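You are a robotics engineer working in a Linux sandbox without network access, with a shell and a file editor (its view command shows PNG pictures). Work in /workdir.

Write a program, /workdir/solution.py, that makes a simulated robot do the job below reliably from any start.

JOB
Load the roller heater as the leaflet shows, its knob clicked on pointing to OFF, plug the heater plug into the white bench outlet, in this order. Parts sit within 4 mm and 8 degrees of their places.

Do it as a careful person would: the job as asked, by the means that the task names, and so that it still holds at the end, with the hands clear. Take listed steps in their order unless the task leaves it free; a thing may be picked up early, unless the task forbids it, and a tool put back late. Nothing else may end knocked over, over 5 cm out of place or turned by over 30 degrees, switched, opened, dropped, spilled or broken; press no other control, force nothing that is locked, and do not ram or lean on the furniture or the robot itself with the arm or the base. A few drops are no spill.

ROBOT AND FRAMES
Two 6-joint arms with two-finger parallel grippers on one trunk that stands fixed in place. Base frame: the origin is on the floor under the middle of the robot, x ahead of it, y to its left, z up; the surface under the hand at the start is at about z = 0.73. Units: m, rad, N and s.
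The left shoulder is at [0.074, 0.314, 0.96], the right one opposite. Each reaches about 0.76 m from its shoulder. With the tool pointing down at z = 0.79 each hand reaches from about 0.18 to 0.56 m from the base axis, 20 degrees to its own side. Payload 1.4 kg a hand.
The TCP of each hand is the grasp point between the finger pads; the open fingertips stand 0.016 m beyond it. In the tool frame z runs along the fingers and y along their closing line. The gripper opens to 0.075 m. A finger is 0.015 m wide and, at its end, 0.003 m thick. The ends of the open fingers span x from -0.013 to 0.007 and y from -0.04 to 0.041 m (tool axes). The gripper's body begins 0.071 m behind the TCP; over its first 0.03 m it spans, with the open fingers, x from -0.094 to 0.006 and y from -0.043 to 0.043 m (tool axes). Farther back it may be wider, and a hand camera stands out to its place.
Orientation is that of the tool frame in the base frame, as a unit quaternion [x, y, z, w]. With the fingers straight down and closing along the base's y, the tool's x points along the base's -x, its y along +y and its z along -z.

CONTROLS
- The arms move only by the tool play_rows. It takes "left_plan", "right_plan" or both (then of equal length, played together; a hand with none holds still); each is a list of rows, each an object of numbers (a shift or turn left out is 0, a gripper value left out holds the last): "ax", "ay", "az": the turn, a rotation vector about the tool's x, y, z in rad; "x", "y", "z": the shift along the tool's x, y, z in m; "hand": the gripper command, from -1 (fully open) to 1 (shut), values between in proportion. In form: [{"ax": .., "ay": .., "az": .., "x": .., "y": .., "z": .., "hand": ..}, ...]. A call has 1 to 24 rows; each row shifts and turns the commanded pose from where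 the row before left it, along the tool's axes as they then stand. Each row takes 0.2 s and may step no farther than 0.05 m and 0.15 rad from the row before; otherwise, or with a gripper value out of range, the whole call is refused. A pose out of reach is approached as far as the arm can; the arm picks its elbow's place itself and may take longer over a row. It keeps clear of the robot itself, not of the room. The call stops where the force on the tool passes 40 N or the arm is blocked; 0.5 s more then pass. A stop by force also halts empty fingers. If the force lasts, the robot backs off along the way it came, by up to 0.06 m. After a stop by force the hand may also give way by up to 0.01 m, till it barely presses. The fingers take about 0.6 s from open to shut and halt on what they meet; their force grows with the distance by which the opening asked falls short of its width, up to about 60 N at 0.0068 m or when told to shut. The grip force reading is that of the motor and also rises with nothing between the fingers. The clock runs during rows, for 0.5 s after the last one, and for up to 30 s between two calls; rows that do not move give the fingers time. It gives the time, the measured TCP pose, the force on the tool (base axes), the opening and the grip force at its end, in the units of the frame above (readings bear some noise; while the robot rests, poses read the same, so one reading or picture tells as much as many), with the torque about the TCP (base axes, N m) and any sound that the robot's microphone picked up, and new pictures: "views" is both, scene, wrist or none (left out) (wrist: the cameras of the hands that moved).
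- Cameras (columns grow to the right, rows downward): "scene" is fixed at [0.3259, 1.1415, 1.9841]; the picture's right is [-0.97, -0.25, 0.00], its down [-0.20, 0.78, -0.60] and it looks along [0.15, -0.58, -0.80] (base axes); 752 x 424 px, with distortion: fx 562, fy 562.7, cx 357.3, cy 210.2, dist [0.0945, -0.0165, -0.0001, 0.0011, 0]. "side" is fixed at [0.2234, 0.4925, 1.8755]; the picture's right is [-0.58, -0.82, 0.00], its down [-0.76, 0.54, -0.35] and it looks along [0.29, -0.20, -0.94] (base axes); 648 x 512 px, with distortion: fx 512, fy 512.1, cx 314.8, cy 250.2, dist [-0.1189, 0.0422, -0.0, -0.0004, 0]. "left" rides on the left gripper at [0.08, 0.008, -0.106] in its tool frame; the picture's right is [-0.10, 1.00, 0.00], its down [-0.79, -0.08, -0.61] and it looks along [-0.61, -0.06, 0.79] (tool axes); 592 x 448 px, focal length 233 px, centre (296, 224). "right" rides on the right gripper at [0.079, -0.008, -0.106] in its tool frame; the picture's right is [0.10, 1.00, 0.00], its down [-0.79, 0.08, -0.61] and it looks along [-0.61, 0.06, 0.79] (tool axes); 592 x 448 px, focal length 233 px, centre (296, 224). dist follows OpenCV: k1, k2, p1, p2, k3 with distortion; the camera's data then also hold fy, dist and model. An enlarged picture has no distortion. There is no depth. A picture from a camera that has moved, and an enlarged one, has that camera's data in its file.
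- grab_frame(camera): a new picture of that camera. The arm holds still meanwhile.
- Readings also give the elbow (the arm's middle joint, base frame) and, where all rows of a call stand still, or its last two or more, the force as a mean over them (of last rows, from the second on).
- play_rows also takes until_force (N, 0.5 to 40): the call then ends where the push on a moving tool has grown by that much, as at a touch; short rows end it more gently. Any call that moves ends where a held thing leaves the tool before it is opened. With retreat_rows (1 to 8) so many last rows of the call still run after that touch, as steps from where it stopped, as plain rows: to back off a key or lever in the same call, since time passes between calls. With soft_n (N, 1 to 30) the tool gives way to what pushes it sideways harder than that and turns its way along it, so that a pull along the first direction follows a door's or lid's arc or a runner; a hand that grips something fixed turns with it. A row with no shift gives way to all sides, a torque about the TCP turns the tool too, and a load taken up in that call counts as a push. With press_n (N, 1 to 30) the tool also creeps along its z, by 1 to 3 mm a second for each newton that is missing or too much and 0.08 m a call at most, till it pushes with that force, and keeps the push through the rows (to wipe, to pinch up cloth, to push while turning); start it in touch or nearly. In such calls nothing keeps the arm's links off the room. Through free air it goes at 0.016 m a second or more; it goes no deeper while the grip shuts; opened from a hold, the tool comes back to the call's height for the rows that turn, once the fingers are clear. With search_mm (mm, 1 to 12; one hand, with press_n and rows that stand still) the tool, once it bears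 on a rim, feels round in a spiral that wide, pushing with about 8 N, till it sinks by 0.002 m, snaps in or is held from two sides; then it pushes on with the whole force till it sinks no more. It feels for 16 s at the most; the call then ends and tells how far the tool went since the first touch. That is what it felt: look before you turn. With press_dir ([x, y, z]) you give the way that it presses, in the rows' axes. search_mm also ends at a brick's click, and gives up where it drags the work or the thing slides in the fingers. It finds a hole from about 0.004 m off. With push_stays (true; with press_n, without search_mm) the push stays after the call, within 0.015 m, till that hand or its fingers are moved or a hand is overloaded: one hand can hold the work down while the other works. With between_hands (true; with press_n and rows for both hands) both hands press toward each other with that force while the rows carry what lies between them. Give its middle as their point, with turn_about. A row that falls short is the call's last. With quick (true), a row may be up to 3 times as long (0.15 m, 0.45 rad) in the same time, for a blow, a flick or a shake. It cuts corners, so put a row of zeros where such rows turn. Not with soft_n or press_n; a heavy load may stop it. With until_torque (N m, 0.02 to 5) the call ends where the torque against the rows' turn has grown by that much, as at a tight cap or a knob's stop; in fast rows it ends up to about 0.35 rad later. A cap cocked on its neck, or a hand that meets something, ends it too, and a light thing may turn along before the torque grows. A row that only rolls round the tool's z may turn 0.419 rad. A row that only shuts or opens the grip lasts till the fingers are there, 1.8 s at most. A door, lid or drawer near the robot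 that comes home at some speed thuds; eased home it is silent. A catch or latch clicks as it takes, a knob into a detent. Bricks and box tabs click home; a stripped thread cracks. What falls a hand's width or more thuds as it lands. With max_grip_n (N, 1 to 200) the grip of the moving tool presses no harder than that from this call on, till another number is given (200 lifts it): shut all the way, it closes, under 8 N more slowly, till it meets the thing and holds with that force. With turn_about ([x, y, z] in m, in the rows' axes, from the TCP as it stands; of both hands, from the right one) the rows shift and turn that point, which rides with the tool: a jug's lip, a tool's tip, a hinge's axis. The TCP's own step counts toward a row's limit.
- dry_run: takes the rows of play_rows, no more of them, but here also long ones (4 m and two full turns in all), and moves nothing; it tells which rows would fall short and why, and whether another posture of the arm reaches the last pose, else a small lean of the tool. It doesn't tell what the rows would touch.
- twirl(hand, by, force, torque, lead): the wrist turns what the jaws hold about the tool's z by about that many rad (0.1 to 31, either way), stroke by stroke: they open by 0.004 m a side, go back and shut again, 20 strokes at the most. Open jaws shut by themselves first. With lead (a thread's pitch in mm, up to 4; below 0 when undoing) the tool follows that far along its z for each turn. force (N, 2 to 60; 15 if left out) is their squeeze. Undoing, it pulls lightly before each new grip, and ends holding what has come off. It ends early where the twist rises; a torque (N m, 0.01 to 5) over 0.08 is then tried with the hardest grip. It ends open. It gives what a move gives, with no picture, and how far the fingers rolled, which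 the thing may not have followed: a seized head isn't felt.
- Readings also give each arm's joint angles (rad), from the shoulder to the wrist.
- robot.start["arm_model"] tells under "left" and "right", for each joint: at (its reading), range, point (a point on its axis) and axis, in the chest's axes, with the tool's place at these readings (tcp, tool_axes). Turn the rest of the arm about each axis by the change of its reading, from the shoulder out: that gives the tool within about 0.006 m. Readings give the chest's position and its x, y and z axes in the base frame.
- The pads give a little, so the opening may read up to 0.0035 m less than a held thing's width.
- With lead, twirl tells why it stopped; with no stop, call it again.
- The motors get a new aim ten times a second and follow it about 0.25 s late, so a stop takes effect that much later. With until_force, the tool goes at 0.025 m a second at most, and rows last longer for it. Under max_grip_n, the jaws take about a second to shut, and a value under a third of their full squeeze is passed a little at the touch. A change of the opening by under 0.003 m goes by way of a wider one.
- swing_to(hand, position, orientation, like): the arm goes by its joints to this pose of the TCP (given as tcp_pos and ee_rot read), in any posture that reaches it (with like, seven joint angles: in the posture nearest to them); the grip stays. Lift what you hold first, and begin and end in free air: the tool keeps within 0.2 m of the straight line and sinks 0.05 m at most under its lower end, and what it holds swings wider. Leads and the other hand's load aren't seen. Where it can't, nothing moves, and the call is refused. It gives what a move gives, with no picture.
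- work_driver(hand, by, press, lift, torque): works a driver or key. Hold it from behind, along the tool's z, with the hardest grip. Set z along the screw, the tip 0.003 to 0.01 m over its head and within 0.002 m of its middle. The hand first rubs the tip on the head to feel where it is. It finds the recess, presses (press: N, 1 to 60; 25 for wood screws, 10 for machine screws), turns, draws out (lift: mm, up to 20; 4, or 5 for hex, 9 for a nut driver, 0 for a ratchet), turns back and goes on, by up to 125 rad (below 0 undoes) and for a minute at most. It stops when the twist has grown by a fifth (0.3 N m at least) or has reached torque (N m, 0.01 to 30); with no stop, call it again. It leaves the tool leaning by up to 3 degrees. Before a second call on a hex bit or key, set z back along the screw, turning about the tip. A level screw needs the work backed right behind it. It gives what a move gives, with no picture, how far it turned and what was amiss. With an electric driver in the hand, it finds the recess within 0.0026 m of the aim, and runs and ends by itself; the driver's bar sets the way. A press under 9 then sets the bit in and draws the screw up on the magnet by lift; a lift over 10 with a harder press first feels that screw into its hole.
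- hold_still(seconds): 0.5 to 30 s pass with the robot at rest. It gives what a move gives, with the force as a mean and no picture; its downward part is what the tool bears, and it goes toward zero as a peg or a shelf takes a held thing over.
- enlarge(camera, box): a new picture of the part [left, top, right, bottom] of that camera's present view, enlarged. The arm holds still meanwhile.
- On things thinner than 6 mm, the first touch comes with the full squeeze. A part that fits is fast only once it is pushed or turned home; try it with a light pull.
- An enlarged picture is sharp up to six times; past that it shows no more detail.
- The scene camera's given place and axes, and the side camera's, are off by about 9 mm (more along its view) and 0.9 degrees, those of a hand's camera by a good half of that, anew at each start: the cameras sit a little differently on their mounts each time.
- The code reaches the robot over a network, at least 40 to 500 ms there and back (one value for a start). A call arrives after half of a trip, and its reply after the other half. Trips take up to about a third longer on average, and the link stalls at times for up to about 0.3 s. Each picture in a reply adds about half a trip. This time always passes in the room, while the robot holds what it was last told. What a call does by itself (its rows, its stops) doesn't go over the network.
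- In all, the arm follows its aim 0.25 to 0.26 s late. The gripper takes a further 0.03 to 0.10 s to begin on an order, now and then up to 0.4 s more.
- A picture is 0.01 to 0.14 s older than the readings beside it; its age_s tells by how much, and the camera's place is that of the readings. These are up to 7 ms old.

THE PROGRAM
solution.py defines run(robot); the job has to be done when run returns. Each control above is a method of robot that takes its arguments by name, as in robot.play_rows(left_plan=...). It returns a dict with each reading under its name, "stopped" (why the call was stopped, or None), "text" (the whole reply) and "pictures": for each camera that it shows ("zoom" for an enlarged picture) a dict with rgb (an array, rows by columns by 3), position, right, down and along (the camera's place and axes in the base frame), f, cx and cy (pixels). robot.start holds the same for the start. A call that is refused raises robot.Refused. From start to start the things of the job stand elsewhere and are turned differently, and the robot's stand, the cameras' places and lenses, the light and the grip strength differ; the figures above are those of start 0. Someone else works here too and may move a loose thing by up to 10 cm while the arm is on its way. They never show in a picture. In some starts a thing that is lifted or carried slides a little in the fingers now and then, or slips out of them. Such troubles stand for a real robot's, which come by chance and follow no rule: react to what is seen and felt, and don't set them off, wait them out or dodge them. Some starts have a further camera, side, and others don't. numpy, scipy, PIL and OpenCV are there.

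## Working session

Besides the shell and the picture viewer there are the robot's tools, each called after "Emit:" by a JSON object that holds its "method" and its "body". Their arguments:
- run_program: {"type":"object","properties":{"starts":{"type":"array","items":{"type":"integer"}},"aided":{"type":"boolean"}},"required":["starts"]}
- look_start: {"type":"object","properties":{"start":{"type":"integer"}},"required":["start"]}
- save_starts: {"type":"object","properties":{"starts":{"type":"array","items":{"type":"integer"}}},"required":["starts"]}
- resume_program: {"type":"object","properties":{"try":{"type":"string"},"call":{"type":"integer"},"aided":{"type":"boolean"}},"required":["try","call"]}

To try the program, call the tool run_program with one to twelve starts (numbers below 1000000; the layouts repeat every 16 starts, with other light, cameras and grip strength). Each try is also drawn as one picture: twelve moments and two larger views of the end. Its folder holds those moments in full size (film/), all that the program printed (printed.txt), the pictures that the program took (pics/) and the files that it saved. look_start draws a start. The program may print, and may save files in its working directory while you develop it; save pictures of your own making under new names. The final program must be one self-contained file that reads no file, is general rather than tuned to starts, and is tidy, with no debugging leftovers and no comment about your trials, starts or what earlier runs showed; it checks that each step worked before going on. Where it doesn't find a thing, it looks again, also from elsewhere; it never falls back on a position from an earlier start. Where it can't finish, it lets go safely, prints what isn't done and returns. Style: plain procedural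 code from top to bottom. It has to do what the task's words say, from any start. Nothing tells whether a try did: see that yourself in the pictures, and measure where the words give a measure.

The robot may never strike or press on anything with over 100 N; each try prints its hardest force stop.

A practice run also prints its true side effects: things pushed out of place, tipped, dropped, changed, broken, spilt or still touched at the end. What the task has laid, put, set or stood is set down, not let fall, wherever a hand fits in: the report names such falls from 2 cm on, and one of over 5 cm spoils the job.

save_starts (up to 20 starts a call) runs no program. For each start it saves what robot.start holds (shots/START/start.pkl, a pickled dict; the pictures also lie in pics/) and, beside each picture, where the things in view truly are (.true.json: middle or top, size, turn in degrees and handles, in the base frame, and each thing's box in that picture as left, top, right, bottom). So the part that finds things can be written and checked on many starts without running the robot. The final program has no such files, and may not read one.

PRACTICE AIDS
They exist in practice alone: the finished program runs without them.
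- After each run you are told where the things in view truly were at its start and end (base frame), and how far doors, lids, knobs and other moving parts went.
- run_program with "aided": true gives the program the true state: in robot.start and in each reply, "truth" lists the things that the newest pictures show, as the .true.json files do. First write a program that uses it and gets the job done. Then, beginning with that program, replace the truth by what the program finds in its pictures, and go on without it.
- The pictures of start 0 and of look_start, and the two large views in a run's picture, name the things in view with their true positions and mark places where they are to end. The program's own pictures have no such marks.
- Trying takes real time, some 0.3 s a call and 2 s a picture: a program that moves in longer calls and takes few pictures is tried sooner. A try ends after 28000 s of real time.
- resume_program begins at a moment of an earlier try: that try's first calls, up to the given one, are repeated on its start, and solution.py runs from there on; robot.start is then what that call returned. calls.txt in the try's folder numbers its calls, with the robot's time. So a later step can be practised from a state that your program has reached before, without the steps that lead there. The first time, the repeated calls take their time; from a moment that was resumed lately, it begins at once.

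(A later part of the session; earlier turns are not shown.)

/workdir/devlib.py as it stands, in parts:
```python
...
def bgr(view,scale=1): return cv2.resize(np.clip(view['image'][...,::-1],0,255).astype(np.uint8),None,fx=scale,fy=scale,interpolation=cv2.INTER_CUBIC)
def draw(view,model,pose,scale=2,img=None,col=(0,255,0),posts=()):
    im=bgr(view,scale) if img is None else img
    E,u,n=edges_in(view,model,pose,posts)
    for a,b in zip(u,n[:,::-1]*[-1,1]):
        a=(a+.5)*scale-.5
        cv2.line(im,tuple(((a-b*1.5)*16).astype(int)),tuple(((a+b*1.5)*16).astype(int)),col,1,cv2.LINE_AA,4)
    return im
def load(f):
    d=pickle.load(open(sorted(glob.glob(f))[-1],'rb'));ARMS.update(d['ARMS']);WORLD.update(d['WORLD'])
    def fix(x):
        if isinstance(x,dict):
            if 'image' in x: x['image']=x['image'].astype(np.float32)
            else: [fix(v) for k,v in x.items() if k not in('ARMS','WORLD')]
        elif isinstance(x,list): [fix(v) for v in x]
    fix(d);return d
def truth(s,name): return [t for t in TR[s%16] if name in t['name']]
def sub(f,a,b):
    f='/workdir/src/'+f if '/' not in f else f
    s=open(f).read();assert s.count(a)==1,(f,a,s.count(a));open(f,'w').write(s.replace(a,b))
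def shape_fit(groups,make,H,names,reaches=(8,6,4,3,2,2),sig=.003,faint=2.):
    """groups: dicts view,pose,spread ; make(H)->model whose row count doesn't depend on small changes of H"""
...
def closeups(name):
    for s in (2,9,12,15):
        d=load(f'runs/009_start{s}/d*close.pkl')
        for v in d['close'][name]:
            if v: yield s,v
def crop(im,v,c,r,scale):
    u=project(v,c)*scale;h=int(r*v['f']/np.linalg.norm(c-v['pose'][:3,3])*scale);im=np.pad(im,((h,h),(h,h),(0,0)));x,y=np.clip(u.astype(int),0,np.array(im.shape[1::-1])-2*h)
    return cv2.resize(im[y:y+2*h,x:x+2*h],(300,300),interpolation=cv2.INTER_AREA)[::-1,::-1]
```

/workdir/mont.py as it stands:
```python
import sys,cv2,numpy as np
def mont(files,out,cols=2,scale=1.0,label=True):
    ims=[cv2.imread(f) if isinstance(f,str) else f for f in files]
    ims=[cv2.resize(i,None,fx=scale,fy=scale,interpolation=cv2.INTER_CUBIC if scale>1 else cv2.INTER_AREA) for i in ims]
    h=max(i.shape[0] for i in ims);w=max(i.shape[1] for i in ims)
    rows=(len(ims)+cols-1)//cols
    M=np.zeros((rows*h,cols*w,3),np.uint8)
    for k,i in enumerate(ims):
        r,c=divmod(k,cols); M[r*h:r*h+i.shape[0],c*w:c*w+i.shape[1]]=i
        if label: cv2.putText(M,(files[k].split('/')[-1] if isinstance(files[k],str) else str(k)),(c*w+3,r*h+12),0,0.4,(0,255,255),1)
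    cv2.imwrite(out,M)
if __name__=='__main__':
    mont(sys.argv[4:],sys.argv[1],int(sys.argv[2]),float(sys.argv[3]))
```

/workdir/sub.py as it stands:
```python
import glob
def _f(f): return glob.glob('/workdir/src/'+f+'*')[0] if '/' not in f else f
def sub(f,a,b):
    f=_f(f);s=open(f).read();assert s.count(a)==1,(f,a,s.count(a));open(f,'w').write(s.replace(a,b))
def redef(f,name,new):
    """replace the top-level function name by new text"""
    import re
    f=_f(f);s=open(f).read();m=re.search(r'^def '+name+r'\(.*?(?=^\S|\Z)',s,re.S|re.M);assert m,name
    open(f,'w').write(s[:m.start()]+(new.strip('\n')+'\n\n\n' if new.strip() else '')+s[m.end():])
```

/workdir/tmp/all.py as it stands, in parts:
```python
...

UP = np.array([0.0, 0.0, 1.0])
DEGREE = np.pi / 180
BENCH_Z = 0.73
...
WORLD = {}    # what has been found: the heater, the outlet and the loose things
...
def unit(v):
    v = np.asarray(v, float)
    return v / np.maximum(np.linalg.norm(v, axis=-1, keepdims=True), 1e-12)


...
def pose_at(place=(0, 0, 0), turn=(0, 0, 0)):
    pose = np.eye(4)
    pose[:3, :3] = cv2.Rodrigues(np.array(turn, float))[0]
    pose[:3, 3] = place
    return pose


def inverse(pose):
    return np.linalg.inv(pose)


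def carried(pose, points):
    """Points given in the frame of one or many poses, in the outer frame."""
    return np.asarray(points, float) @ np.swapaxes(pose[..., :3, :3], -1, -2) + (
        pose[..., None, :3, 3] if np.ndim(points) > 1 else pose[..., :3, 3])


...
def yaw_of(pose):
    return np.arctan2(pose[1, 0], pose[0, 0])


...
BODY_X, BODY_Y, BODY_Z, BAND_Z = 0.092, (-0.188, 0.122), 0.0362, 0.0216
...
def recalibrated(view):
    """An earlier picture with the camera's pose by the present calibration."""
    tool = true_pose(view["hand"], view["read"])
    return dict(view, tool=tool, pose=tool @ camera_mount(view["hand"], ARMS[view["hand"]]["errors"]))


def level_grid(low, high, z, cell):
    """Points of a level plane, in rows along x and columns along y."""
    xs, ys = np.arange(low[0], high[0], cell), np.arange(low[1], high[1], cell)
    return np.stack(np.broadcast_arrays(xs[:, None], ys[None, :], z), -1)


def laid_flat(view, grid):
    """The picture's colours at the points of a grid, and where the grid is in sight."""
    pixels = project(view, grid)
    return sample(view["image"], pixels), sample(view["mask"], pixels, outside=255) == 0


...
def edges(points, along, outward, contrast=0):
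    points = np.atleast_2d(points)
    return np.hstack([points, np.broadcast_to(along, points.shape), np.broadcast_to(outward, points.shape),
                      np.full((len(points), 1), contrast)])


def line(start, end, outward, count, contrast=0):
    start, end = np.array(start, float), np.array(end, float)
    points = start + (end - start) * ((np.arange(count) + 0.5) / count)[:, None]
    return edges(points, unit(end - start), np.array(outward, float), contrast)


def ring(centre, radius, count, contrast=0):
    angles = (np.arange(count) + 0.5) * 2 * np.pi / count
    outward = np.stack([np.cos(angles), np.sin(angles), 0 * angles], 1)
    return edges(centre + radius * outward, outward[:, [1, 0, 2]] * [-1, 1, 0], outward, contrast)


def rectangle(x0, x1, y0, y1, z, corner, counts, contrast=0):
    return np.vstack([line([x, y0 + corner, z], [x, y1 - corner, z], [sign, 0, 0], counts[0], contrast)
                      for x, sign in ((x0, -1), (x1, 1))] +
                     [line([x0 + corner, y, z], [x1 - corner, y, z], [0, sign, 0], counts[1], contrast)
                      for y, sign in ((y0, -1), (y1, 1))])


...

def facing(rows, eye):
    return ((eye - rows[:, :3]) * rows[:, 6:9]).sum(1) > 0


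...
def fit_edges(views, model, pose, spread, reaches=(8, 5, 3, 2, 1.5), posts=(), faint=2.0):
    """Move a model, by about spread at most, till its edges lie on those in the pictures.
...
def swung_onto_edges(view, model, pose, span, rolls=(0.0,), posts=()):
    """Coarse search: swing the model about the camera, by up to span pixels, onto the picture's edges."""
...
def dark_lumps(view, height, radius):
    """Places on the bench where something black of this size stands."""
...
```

View /workdir/tmp/b.png

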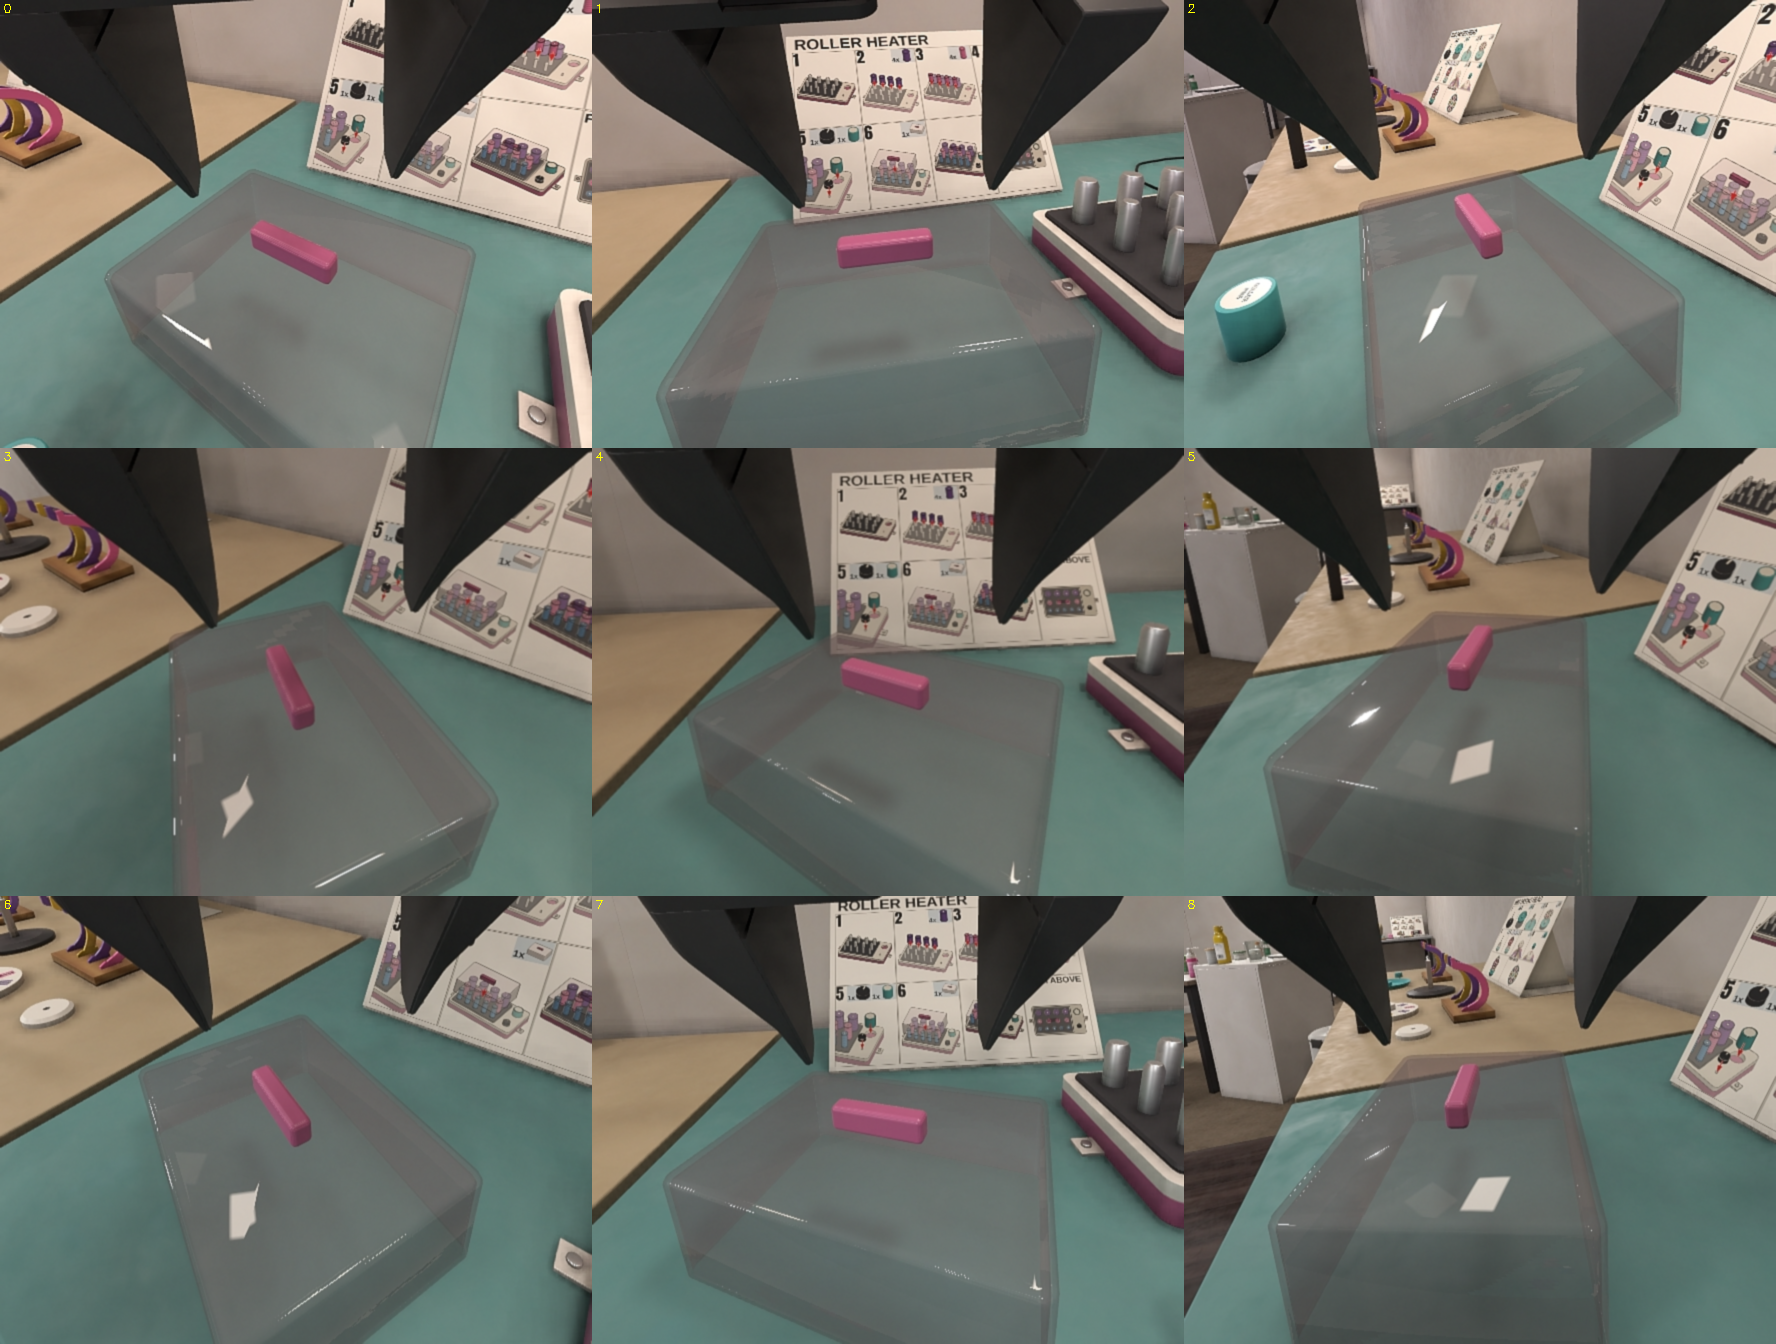

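```bash
cd /workdir; python - <<'E'
from sub import *
sub('30_','''def facing(rows, eye):''','''def box_outline(centre, half, rounding, eye, count, contrast=0):
    """The outline of a box with rounded edges."""
    inner, rows = np.array(half) - rounding, [np.zeros((0, 10))]
    for along, a, b in ((0, 1, 2), (1, 2, 0), (2, 0, 1)):
        for signs in ((-1, -1), (-1, 1), (1, -1), (1, 1)):
            middle = np.array(centre, float)
            middle[[a, b]] += inner[[a, b]] * signs
            sight = eye - middle
            spread = np.arccos(min(rounding / max(np.hypot(sight[a], sight[b]), 1e-6), 1))
            for angle in np.arctan2(sight[b], sight[a]) + np.array([-spread, spread]):
                if np.cos(angle) * signs[0] > 0 and np.sin(angle) * signs[1] > 0:
                    outward, end = np.cos(angle) * AXES[a] + np.sin(angle) * AXES[b], inner[along] * AXES[along]
                    start = middle + rounding * outward
                    rows.append(line(start - end, start + end, outward, count[along], contrast))
    return np.vstack(rows)


def facing(rows, eye):''')
sub('10_','''UP = np.array([0.0, 0.0, 1.0])
''','''AXES = np.eye(3)
UP = AXES[2]
''')
E
cat > t2.py <<'E'
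from devlib import *
def make(H):
    return lambda eye:np.vstack([box_outline((0,0,H['h']/2),(H['x'],H['y'],H['h']/2),H['r'],eye,(16,20,8)),box_outline((0,0,H['h']+H['hz']),(H['hx'],H['hy'],H['hz']),H['hr'],eye,(4,14,4))])
H=dict(x=.084,y=.115,h=.084,r=.002,hx=.007,hy=.03,hz=.007,hr=.002)
G=[]
for s,v in closeups('cover'):
    t=truth(s,'cover')[0];p=pose_at((*t['centre'][:2],.73),(t['yaw']+90)*DEGREE*UP)
    p,sh,_=fit_edges([v],make(H),p,[.01,.01,.001,1e-3,1e-3,.05],(12,8,5,3,2),faint=1.)
    G.append(dict(view=v,pose=p,spread=[.01,.01,.001,3e-3,3e-3,.05]))
H=shape_fit(G,make,H,list(H),(4,3,3,2,2,2),faint=1.)
mont([draw(g['view'],make(H),g['pose'],2)[::-1,::-1].copy() for g in G[:4]],'tmp/b.png',2,.8)
E
python t2.py
```

```text
[0.36 0.52 0.36 0.48 0.61 0.61 0.21 0.26 0.42 0.41 0.45 0.46] {'x': 84.4, 'y': 115.62, 'h': 82.12, 'r': 0.48, 'hx': 7.06, 'hy': 29.58, 'hz': 7.93, 'hr': 2.71}
```

View /workdir/tmp/b.png

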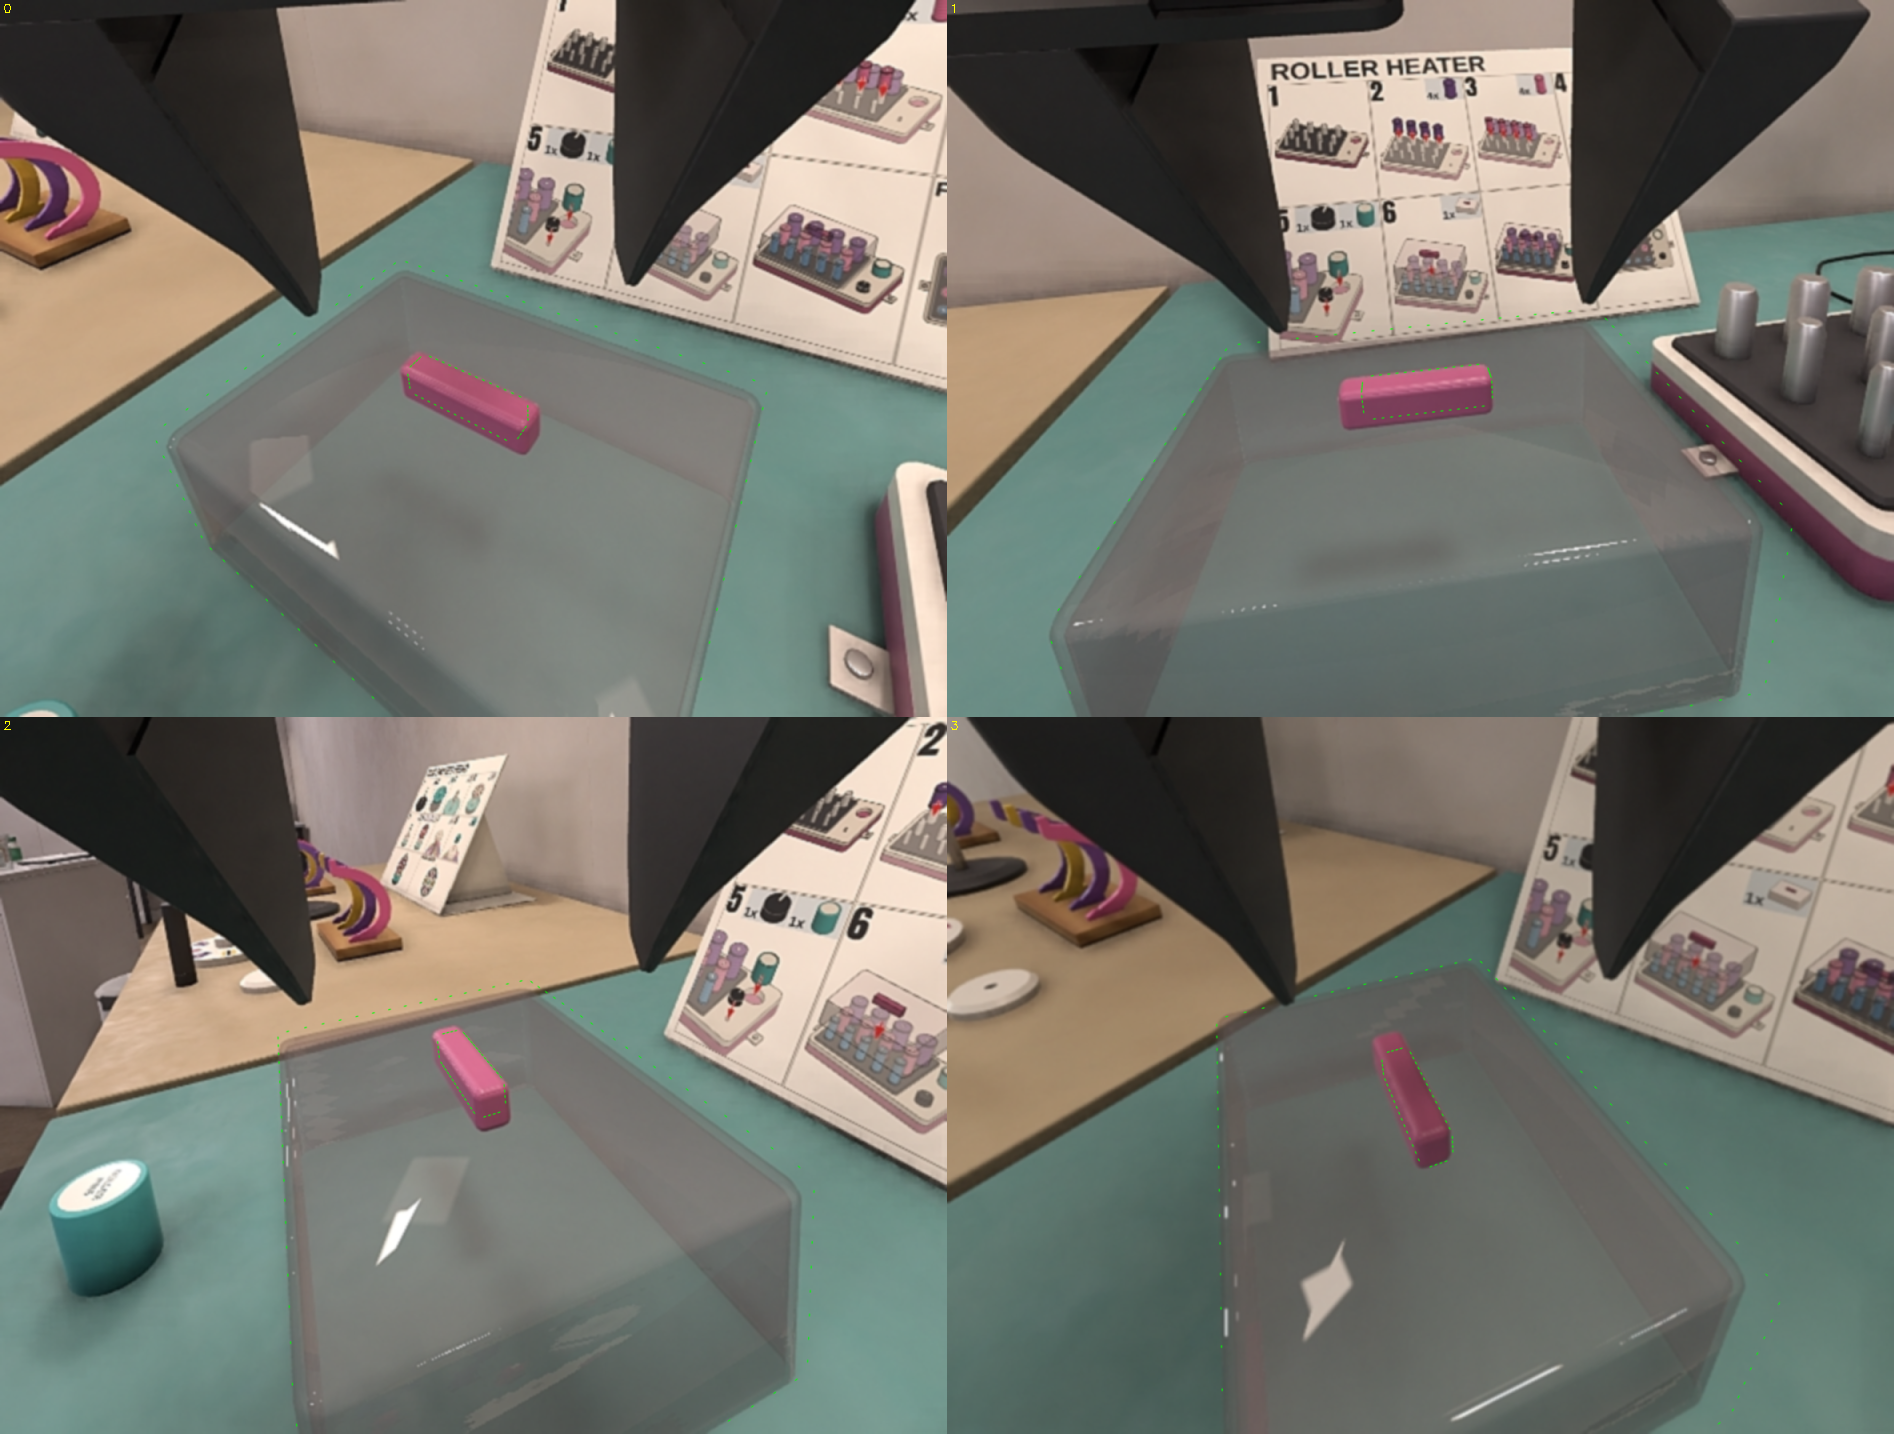

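```bash
cd /workdir; sed -i 's/^H=dict.*/H=dict(x=.084,y=.115,h=.080,r=.003,hx=.007,hy=.035,hz=.009,hr=.002)/; s/(4,3,3,2,2,2)/(6,5,4,3,3,2,2,2)/' t2.py; sed -i "s/2,.8)/2,.6)/" t2.py; python t2.py
```

```text
[0.93 0.8  0.91 0.88 0.82 0.92 0.32 0.83 0.31 0.89 0.88 0.98] {'x': 83.59, 'y': 114.25, 'h': 81.31, 'r': 4.76, 'hx': 7.6, 'hy': 34.44, 'hz': 9.68, 'hr': 2.91}
```

View /workdir/tmp/b.png

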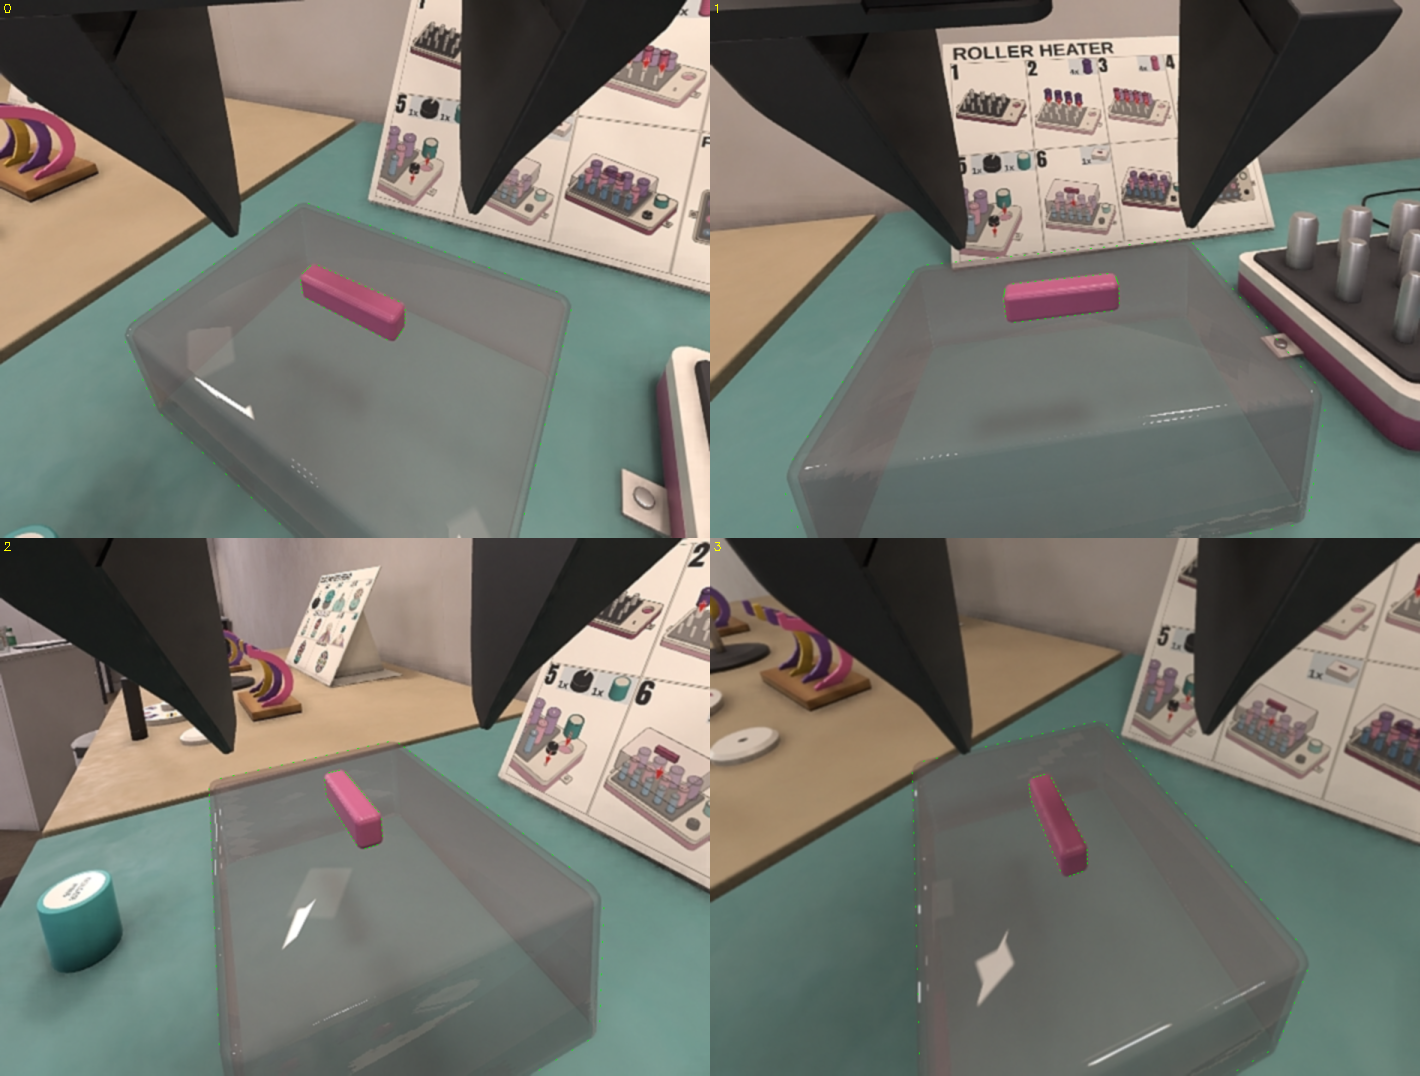

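```bash
cd /workdir; cat > t2.py <<'E'
from devlib import *
def make(H):
    def m(eye):
        r=[ring([0,0,0],H['R'],32,1),ring([H['gx'],0,0],H['gr'],12,1),box_outline((0,0,-H['t']),(H['x'],H['y'],H['t']),.002,eye,(12,12,1))]
        r+=[rectangle(H['sx']-H['sl'],H['sx']+H['sl'],y-H['sw'],y+H['sw'],0,.0002,(1,5),1) for y in(-H['sy'],H['sy'])]
        return np.vstack(r)
    return m
H=dict(R=.0205,gx=.007,gr=.0024,t=.003,x=.036,y=.036,sx=-.004,sl=.0033,sy=.00635,sw=.001)
# triangulate the three holes by hand-free search
ims=[]
for s in (2,9,12,15):
    d=load(f'runs/009_start{s}/d*close.pkl');Hh=WORLD['heater'];V=[v for v in d['close']['outlet'] if v]
    d=load(f'runs/009_start{s}/d*survey.pkl');V+=[recalibrated(v) for v in d['views'][-8:-1]]
    print(s,len(V))
    for z in (.026,.032):
      for v in V[:2]+V[-1:]:
        g=level_grid((.025,-.36),(.145,-.24),z,.0004)[::-1,::-1]
        c,seen=laid_flat(v,carried(Hh,g.reshape(-1,3)).reshape(g.shape))
        im=np.clip(c[...,::-1],0,255).astype(np.uint8).copy()
        for k in range(0,300,50): cv2.line(im,(k,0),(k,350),(0,255,255),1);cv2.line(im,(0,k),(400,k),(0,255,255),1)
        ims.append(im)
mont(ims[6:18],'tmp/a.png',6,1)
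E
python t2.py
```

```text
2 8
9 9
12 9
15 8
```

View /workdir/tmp/a.png

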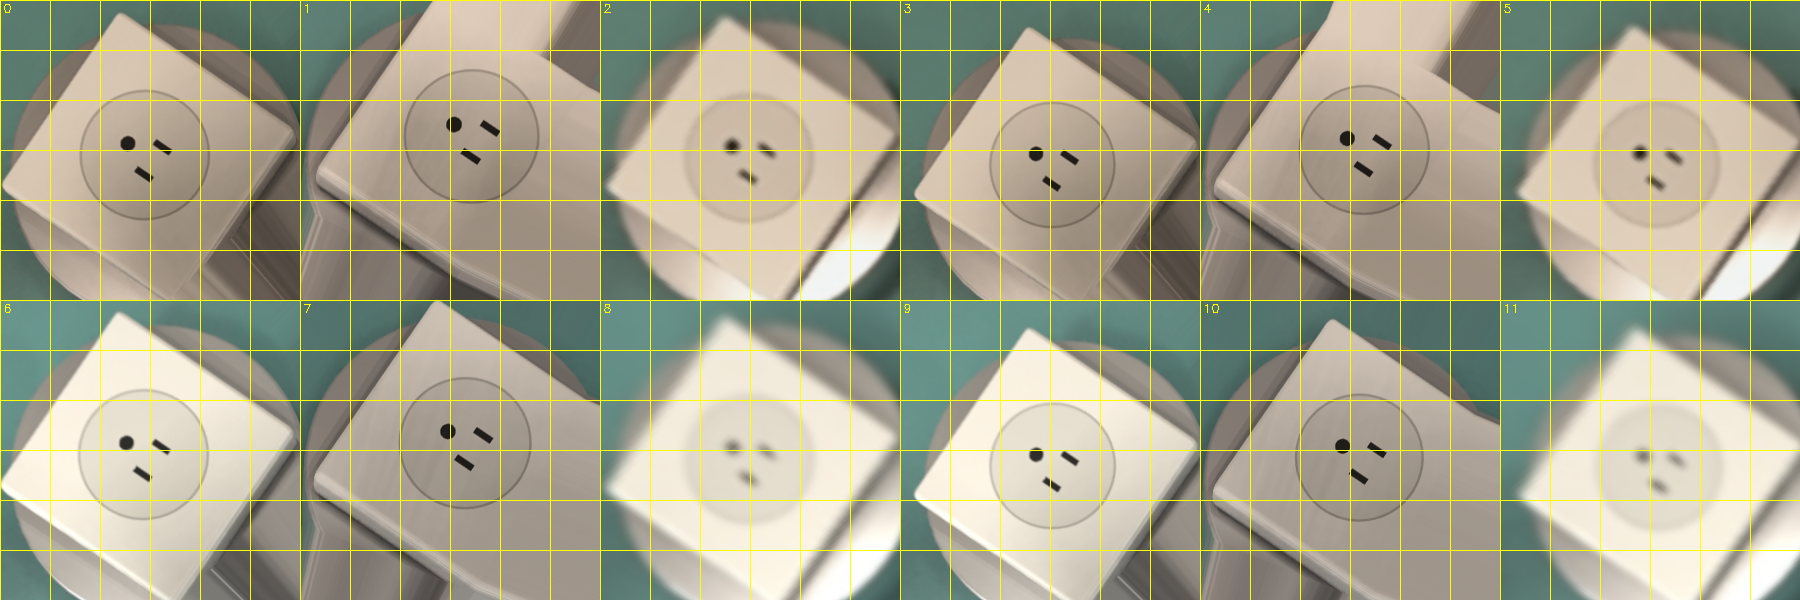

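```bash
cd /workdir; cat > t2.py <<'E'
from devlib import *
def make(H):
    def m(eye):
        r=[ring([0,0,0],H['R'],32,1),ring([H['gx'],0,0],H['gr'],12,1),box_outline((0,0,-.003),(H['x'],H['y'],.003),.002,eye,(12,12,1))]
        r+=[rectangle(H['sx']-H['sl'],H['sx']+H['sl'],y-H['sw'],y+H['sw'],0,.0002,(1,5),1) for y in(-H['sy'],H['sy'])]
        return np.vstack(r)
    return m
H=dict(R=.0245,gx=.0075,gr=.0027,x=.04,y=.04,sx=-.0036,sl=.0035,sy=.00635,sw=.0012)
G=[]
for s in (2,9,12,15):
    d=load(f'runs/009_start{s}/d*close.pkl');Hh=WORLD['heater'];V=[v for v in d['close']['outlet'] if v]
    p0=Hh@pose_at((.075,-.302,.038),55*DEGREE*UP);P=[]
    for v in V:
        p=swung_onto_edges(v,make(H),p0,40);p,sh,_=fit_edges([v],make(H),p,[.004,.004,.004,.004,.004,.05],(8,5,3,2));G.append(dict(view=v,pose=p,spread=[.01,.01,.01,3e-3,3e-3,.05]));P.append((v['pose'][:3,3],unit(p[:3,3]-v['pose'][:3,3])))
        print(s,v['hand'],sh,carried(inverse(Hh),p[:3,3]),yaw_of(inverse(Hh)@p)/DEGREE)
    if len(P)>1:
        A=sum(np.eye(3)-np.outer(r,r) for e,r in P);b=sum((np.eye(3)-np.outer(r,r))@e for e,r in P);print('  tri',carried(inverse(Hh),np.linalg.solve(A,b)))
n=list(H);n.remove('sy')
H=shape_fit(G,make,H,n,(8,6,4,3,2,2))
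for g in G: print(g['pose'][:3,3])
mont([draw(g['view'],make(H),g['pose'],1)[::-1,::-1].copy() for g in G[:3]],'tmp/b.png',3,1)
E
python t2.py
```

```text
2 right 0.7017543859649122 [ 0.076 -0.303  0.039] 55.969391814355845
9 right 0.7368421052631579 [ 0.075 -0.304  0.038] 55.66483701837686
9 left 0.5108695652173914 [ 0.076 -0.301  0.042] 55.13870027492873
  tri [ 0.078 -0.303  0.037]
12 right 0.7264957264957265 [ 0.074 -0.305  0.038] 55.52114104415929
12 left 0.5882352941176471 [ 0.074 -0.301  0.041] 55.307103036154025
  tri [ 0.077 -0.303  0.035]
15 left 0.5841584158415841 [ 0.073 -0.301  0.042] 55.28289295934986
[0.82 0.86 0.69 0.8  0.75 0.76] {'R': 25.29, 'gx': 7.86, 'gr': 2.86, 'x': 41.19, 'y': 41.31, 'sx': -4.04, 'sl': 3.79, 'sw': 1.28}
[ 0.619 -0.063  0.763]
[ 0.582 -0.027  0.762]
[ 0.582 -0.029  0.768]
[0.615 0.012 0.763]
[0.615 0.011 0.766]
[0.625 0.007 0.766]
```

View /workdir/tmp/b.png

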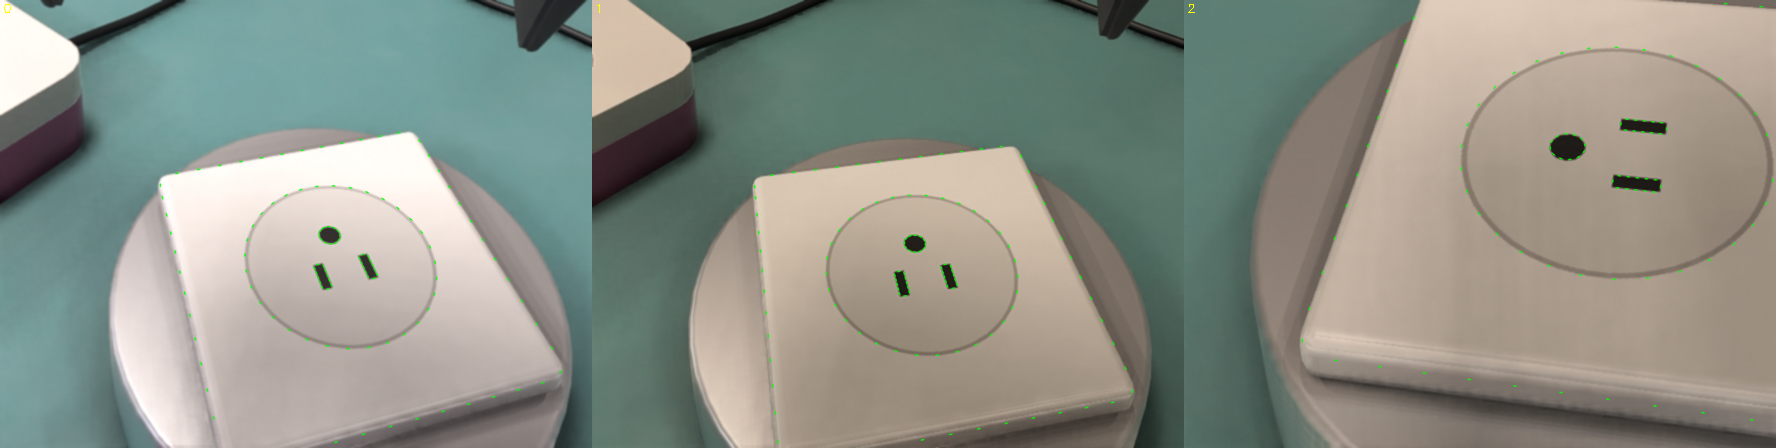

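```bash
cd /workdir; cat > t2.py <<'E'
from devlib import *
ims=[]
for s in (9,12):
  d=load(f'runs/009_start{s}/d*close.pkl');Hh=WORLD['heater'];V=[v for v in d['close']['shaft'] if v]
  for z in (BODY_Z,.048):
      for v in V:
        g=level_grid((-.055,-.162),(-.031,-.138),z,.0001)[::-1,::-1]
        c,seen=laid_flat(v,carried(Hh,g.reshape(-1,3)).reshape(g.shape))
        im=np.clip(c[...,::-1],0,255).astype(np.uint8).copy()
        for k in range(0,240,40): cv2.line(im,(k,0),(k,350),(0,255,255),1);cv2.line(im,(0,k),(400,k),(0,255,255),1)
        ims.append(im)
mont(ims,'tmp/a.png',8,1)
E
python t2.py
```

```text
(no output)
```

View /workdir/tmp/a.png

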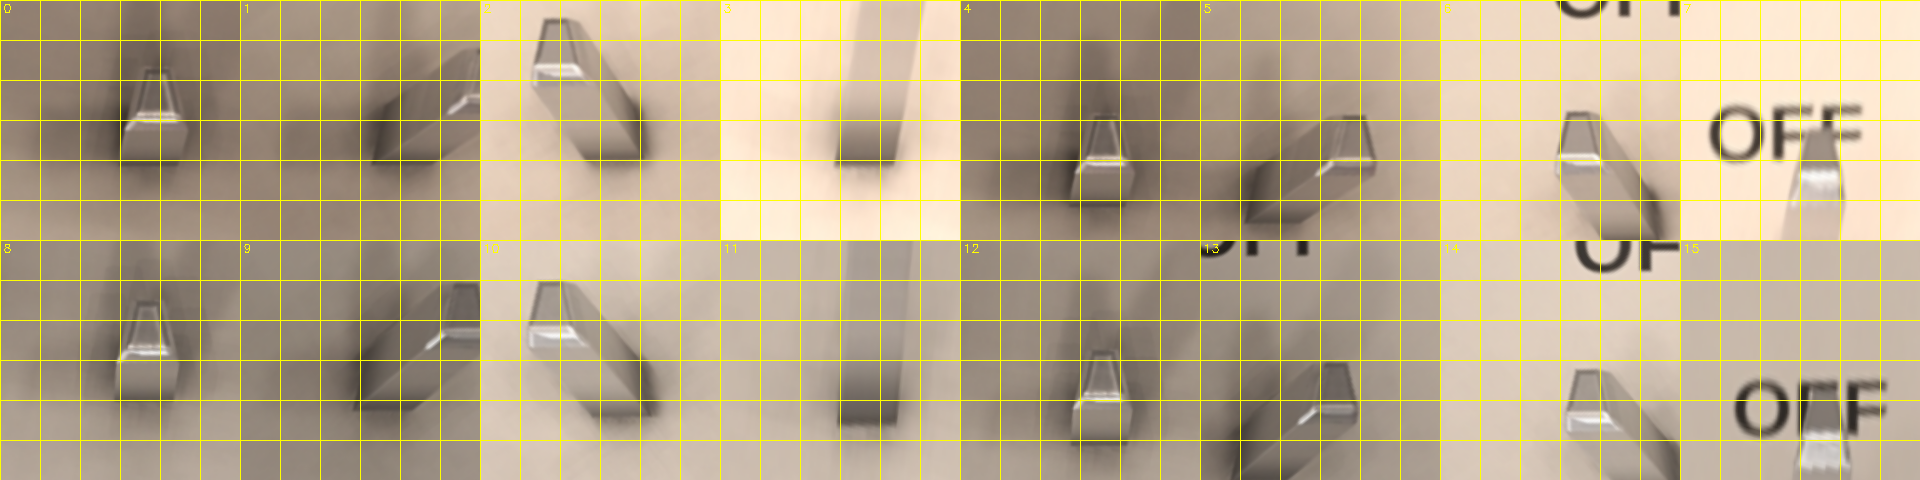

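```bash
cd /workdir; cat > t2.py <<'E'
from devlib import *
ims=[]
for s in (2,9,12,15):
    d=load(f'runs/009_start{s}/d*close.pkl');Hh=WORLD['heater'];V=[v for v in d['close']['plug'] if v]
    d=load(f'runs/009_start{s}/d*survey.pkl');V+=[recalibrated(v) for v in d['views'][-2:]]
    for v in V:
        L=dark_lumps(v,.026,.012);print(s,[carried(inverse(Hh),p[:3,3]) for p in L])
        if s>9: ims.append(crop(bgr(v,3),v,carried(Hh,(.1,-.435,.014)),.04,3))
mont(ims,'tmp/a.png',6,1)
import glob
mont(sorted(glob.glob('runs/004_start[01]/pics/*zoom.png')),'tmp/b.png',4,.7)
E
python t2.py
```

```text
2 [array([ 0.069, -0.414,  0.001])]
2 [array([ 0.065, -0.414,  0.001]), array([-0.024, -0.199,  0.001]), array([ 0.023, -0.198,  0.001]), array([ 0.061, -0.197,  0.001]), array([-0.069, -0.197,  0.001])]
2 []
9 [array([ 0.082, -0.434,  0.   ])]
9 [array([ 0.084, -0.433,  0.   ]), array([ 0.068, -0.199,  0.   ])]
9 [array([ 0.07 , -0.432,  0.   ])]
12 [array([ 0.093, -0.439,  0.   ])]
12 []
15 [array([ 0.097, -0.437,  0.001])]
15 []
```

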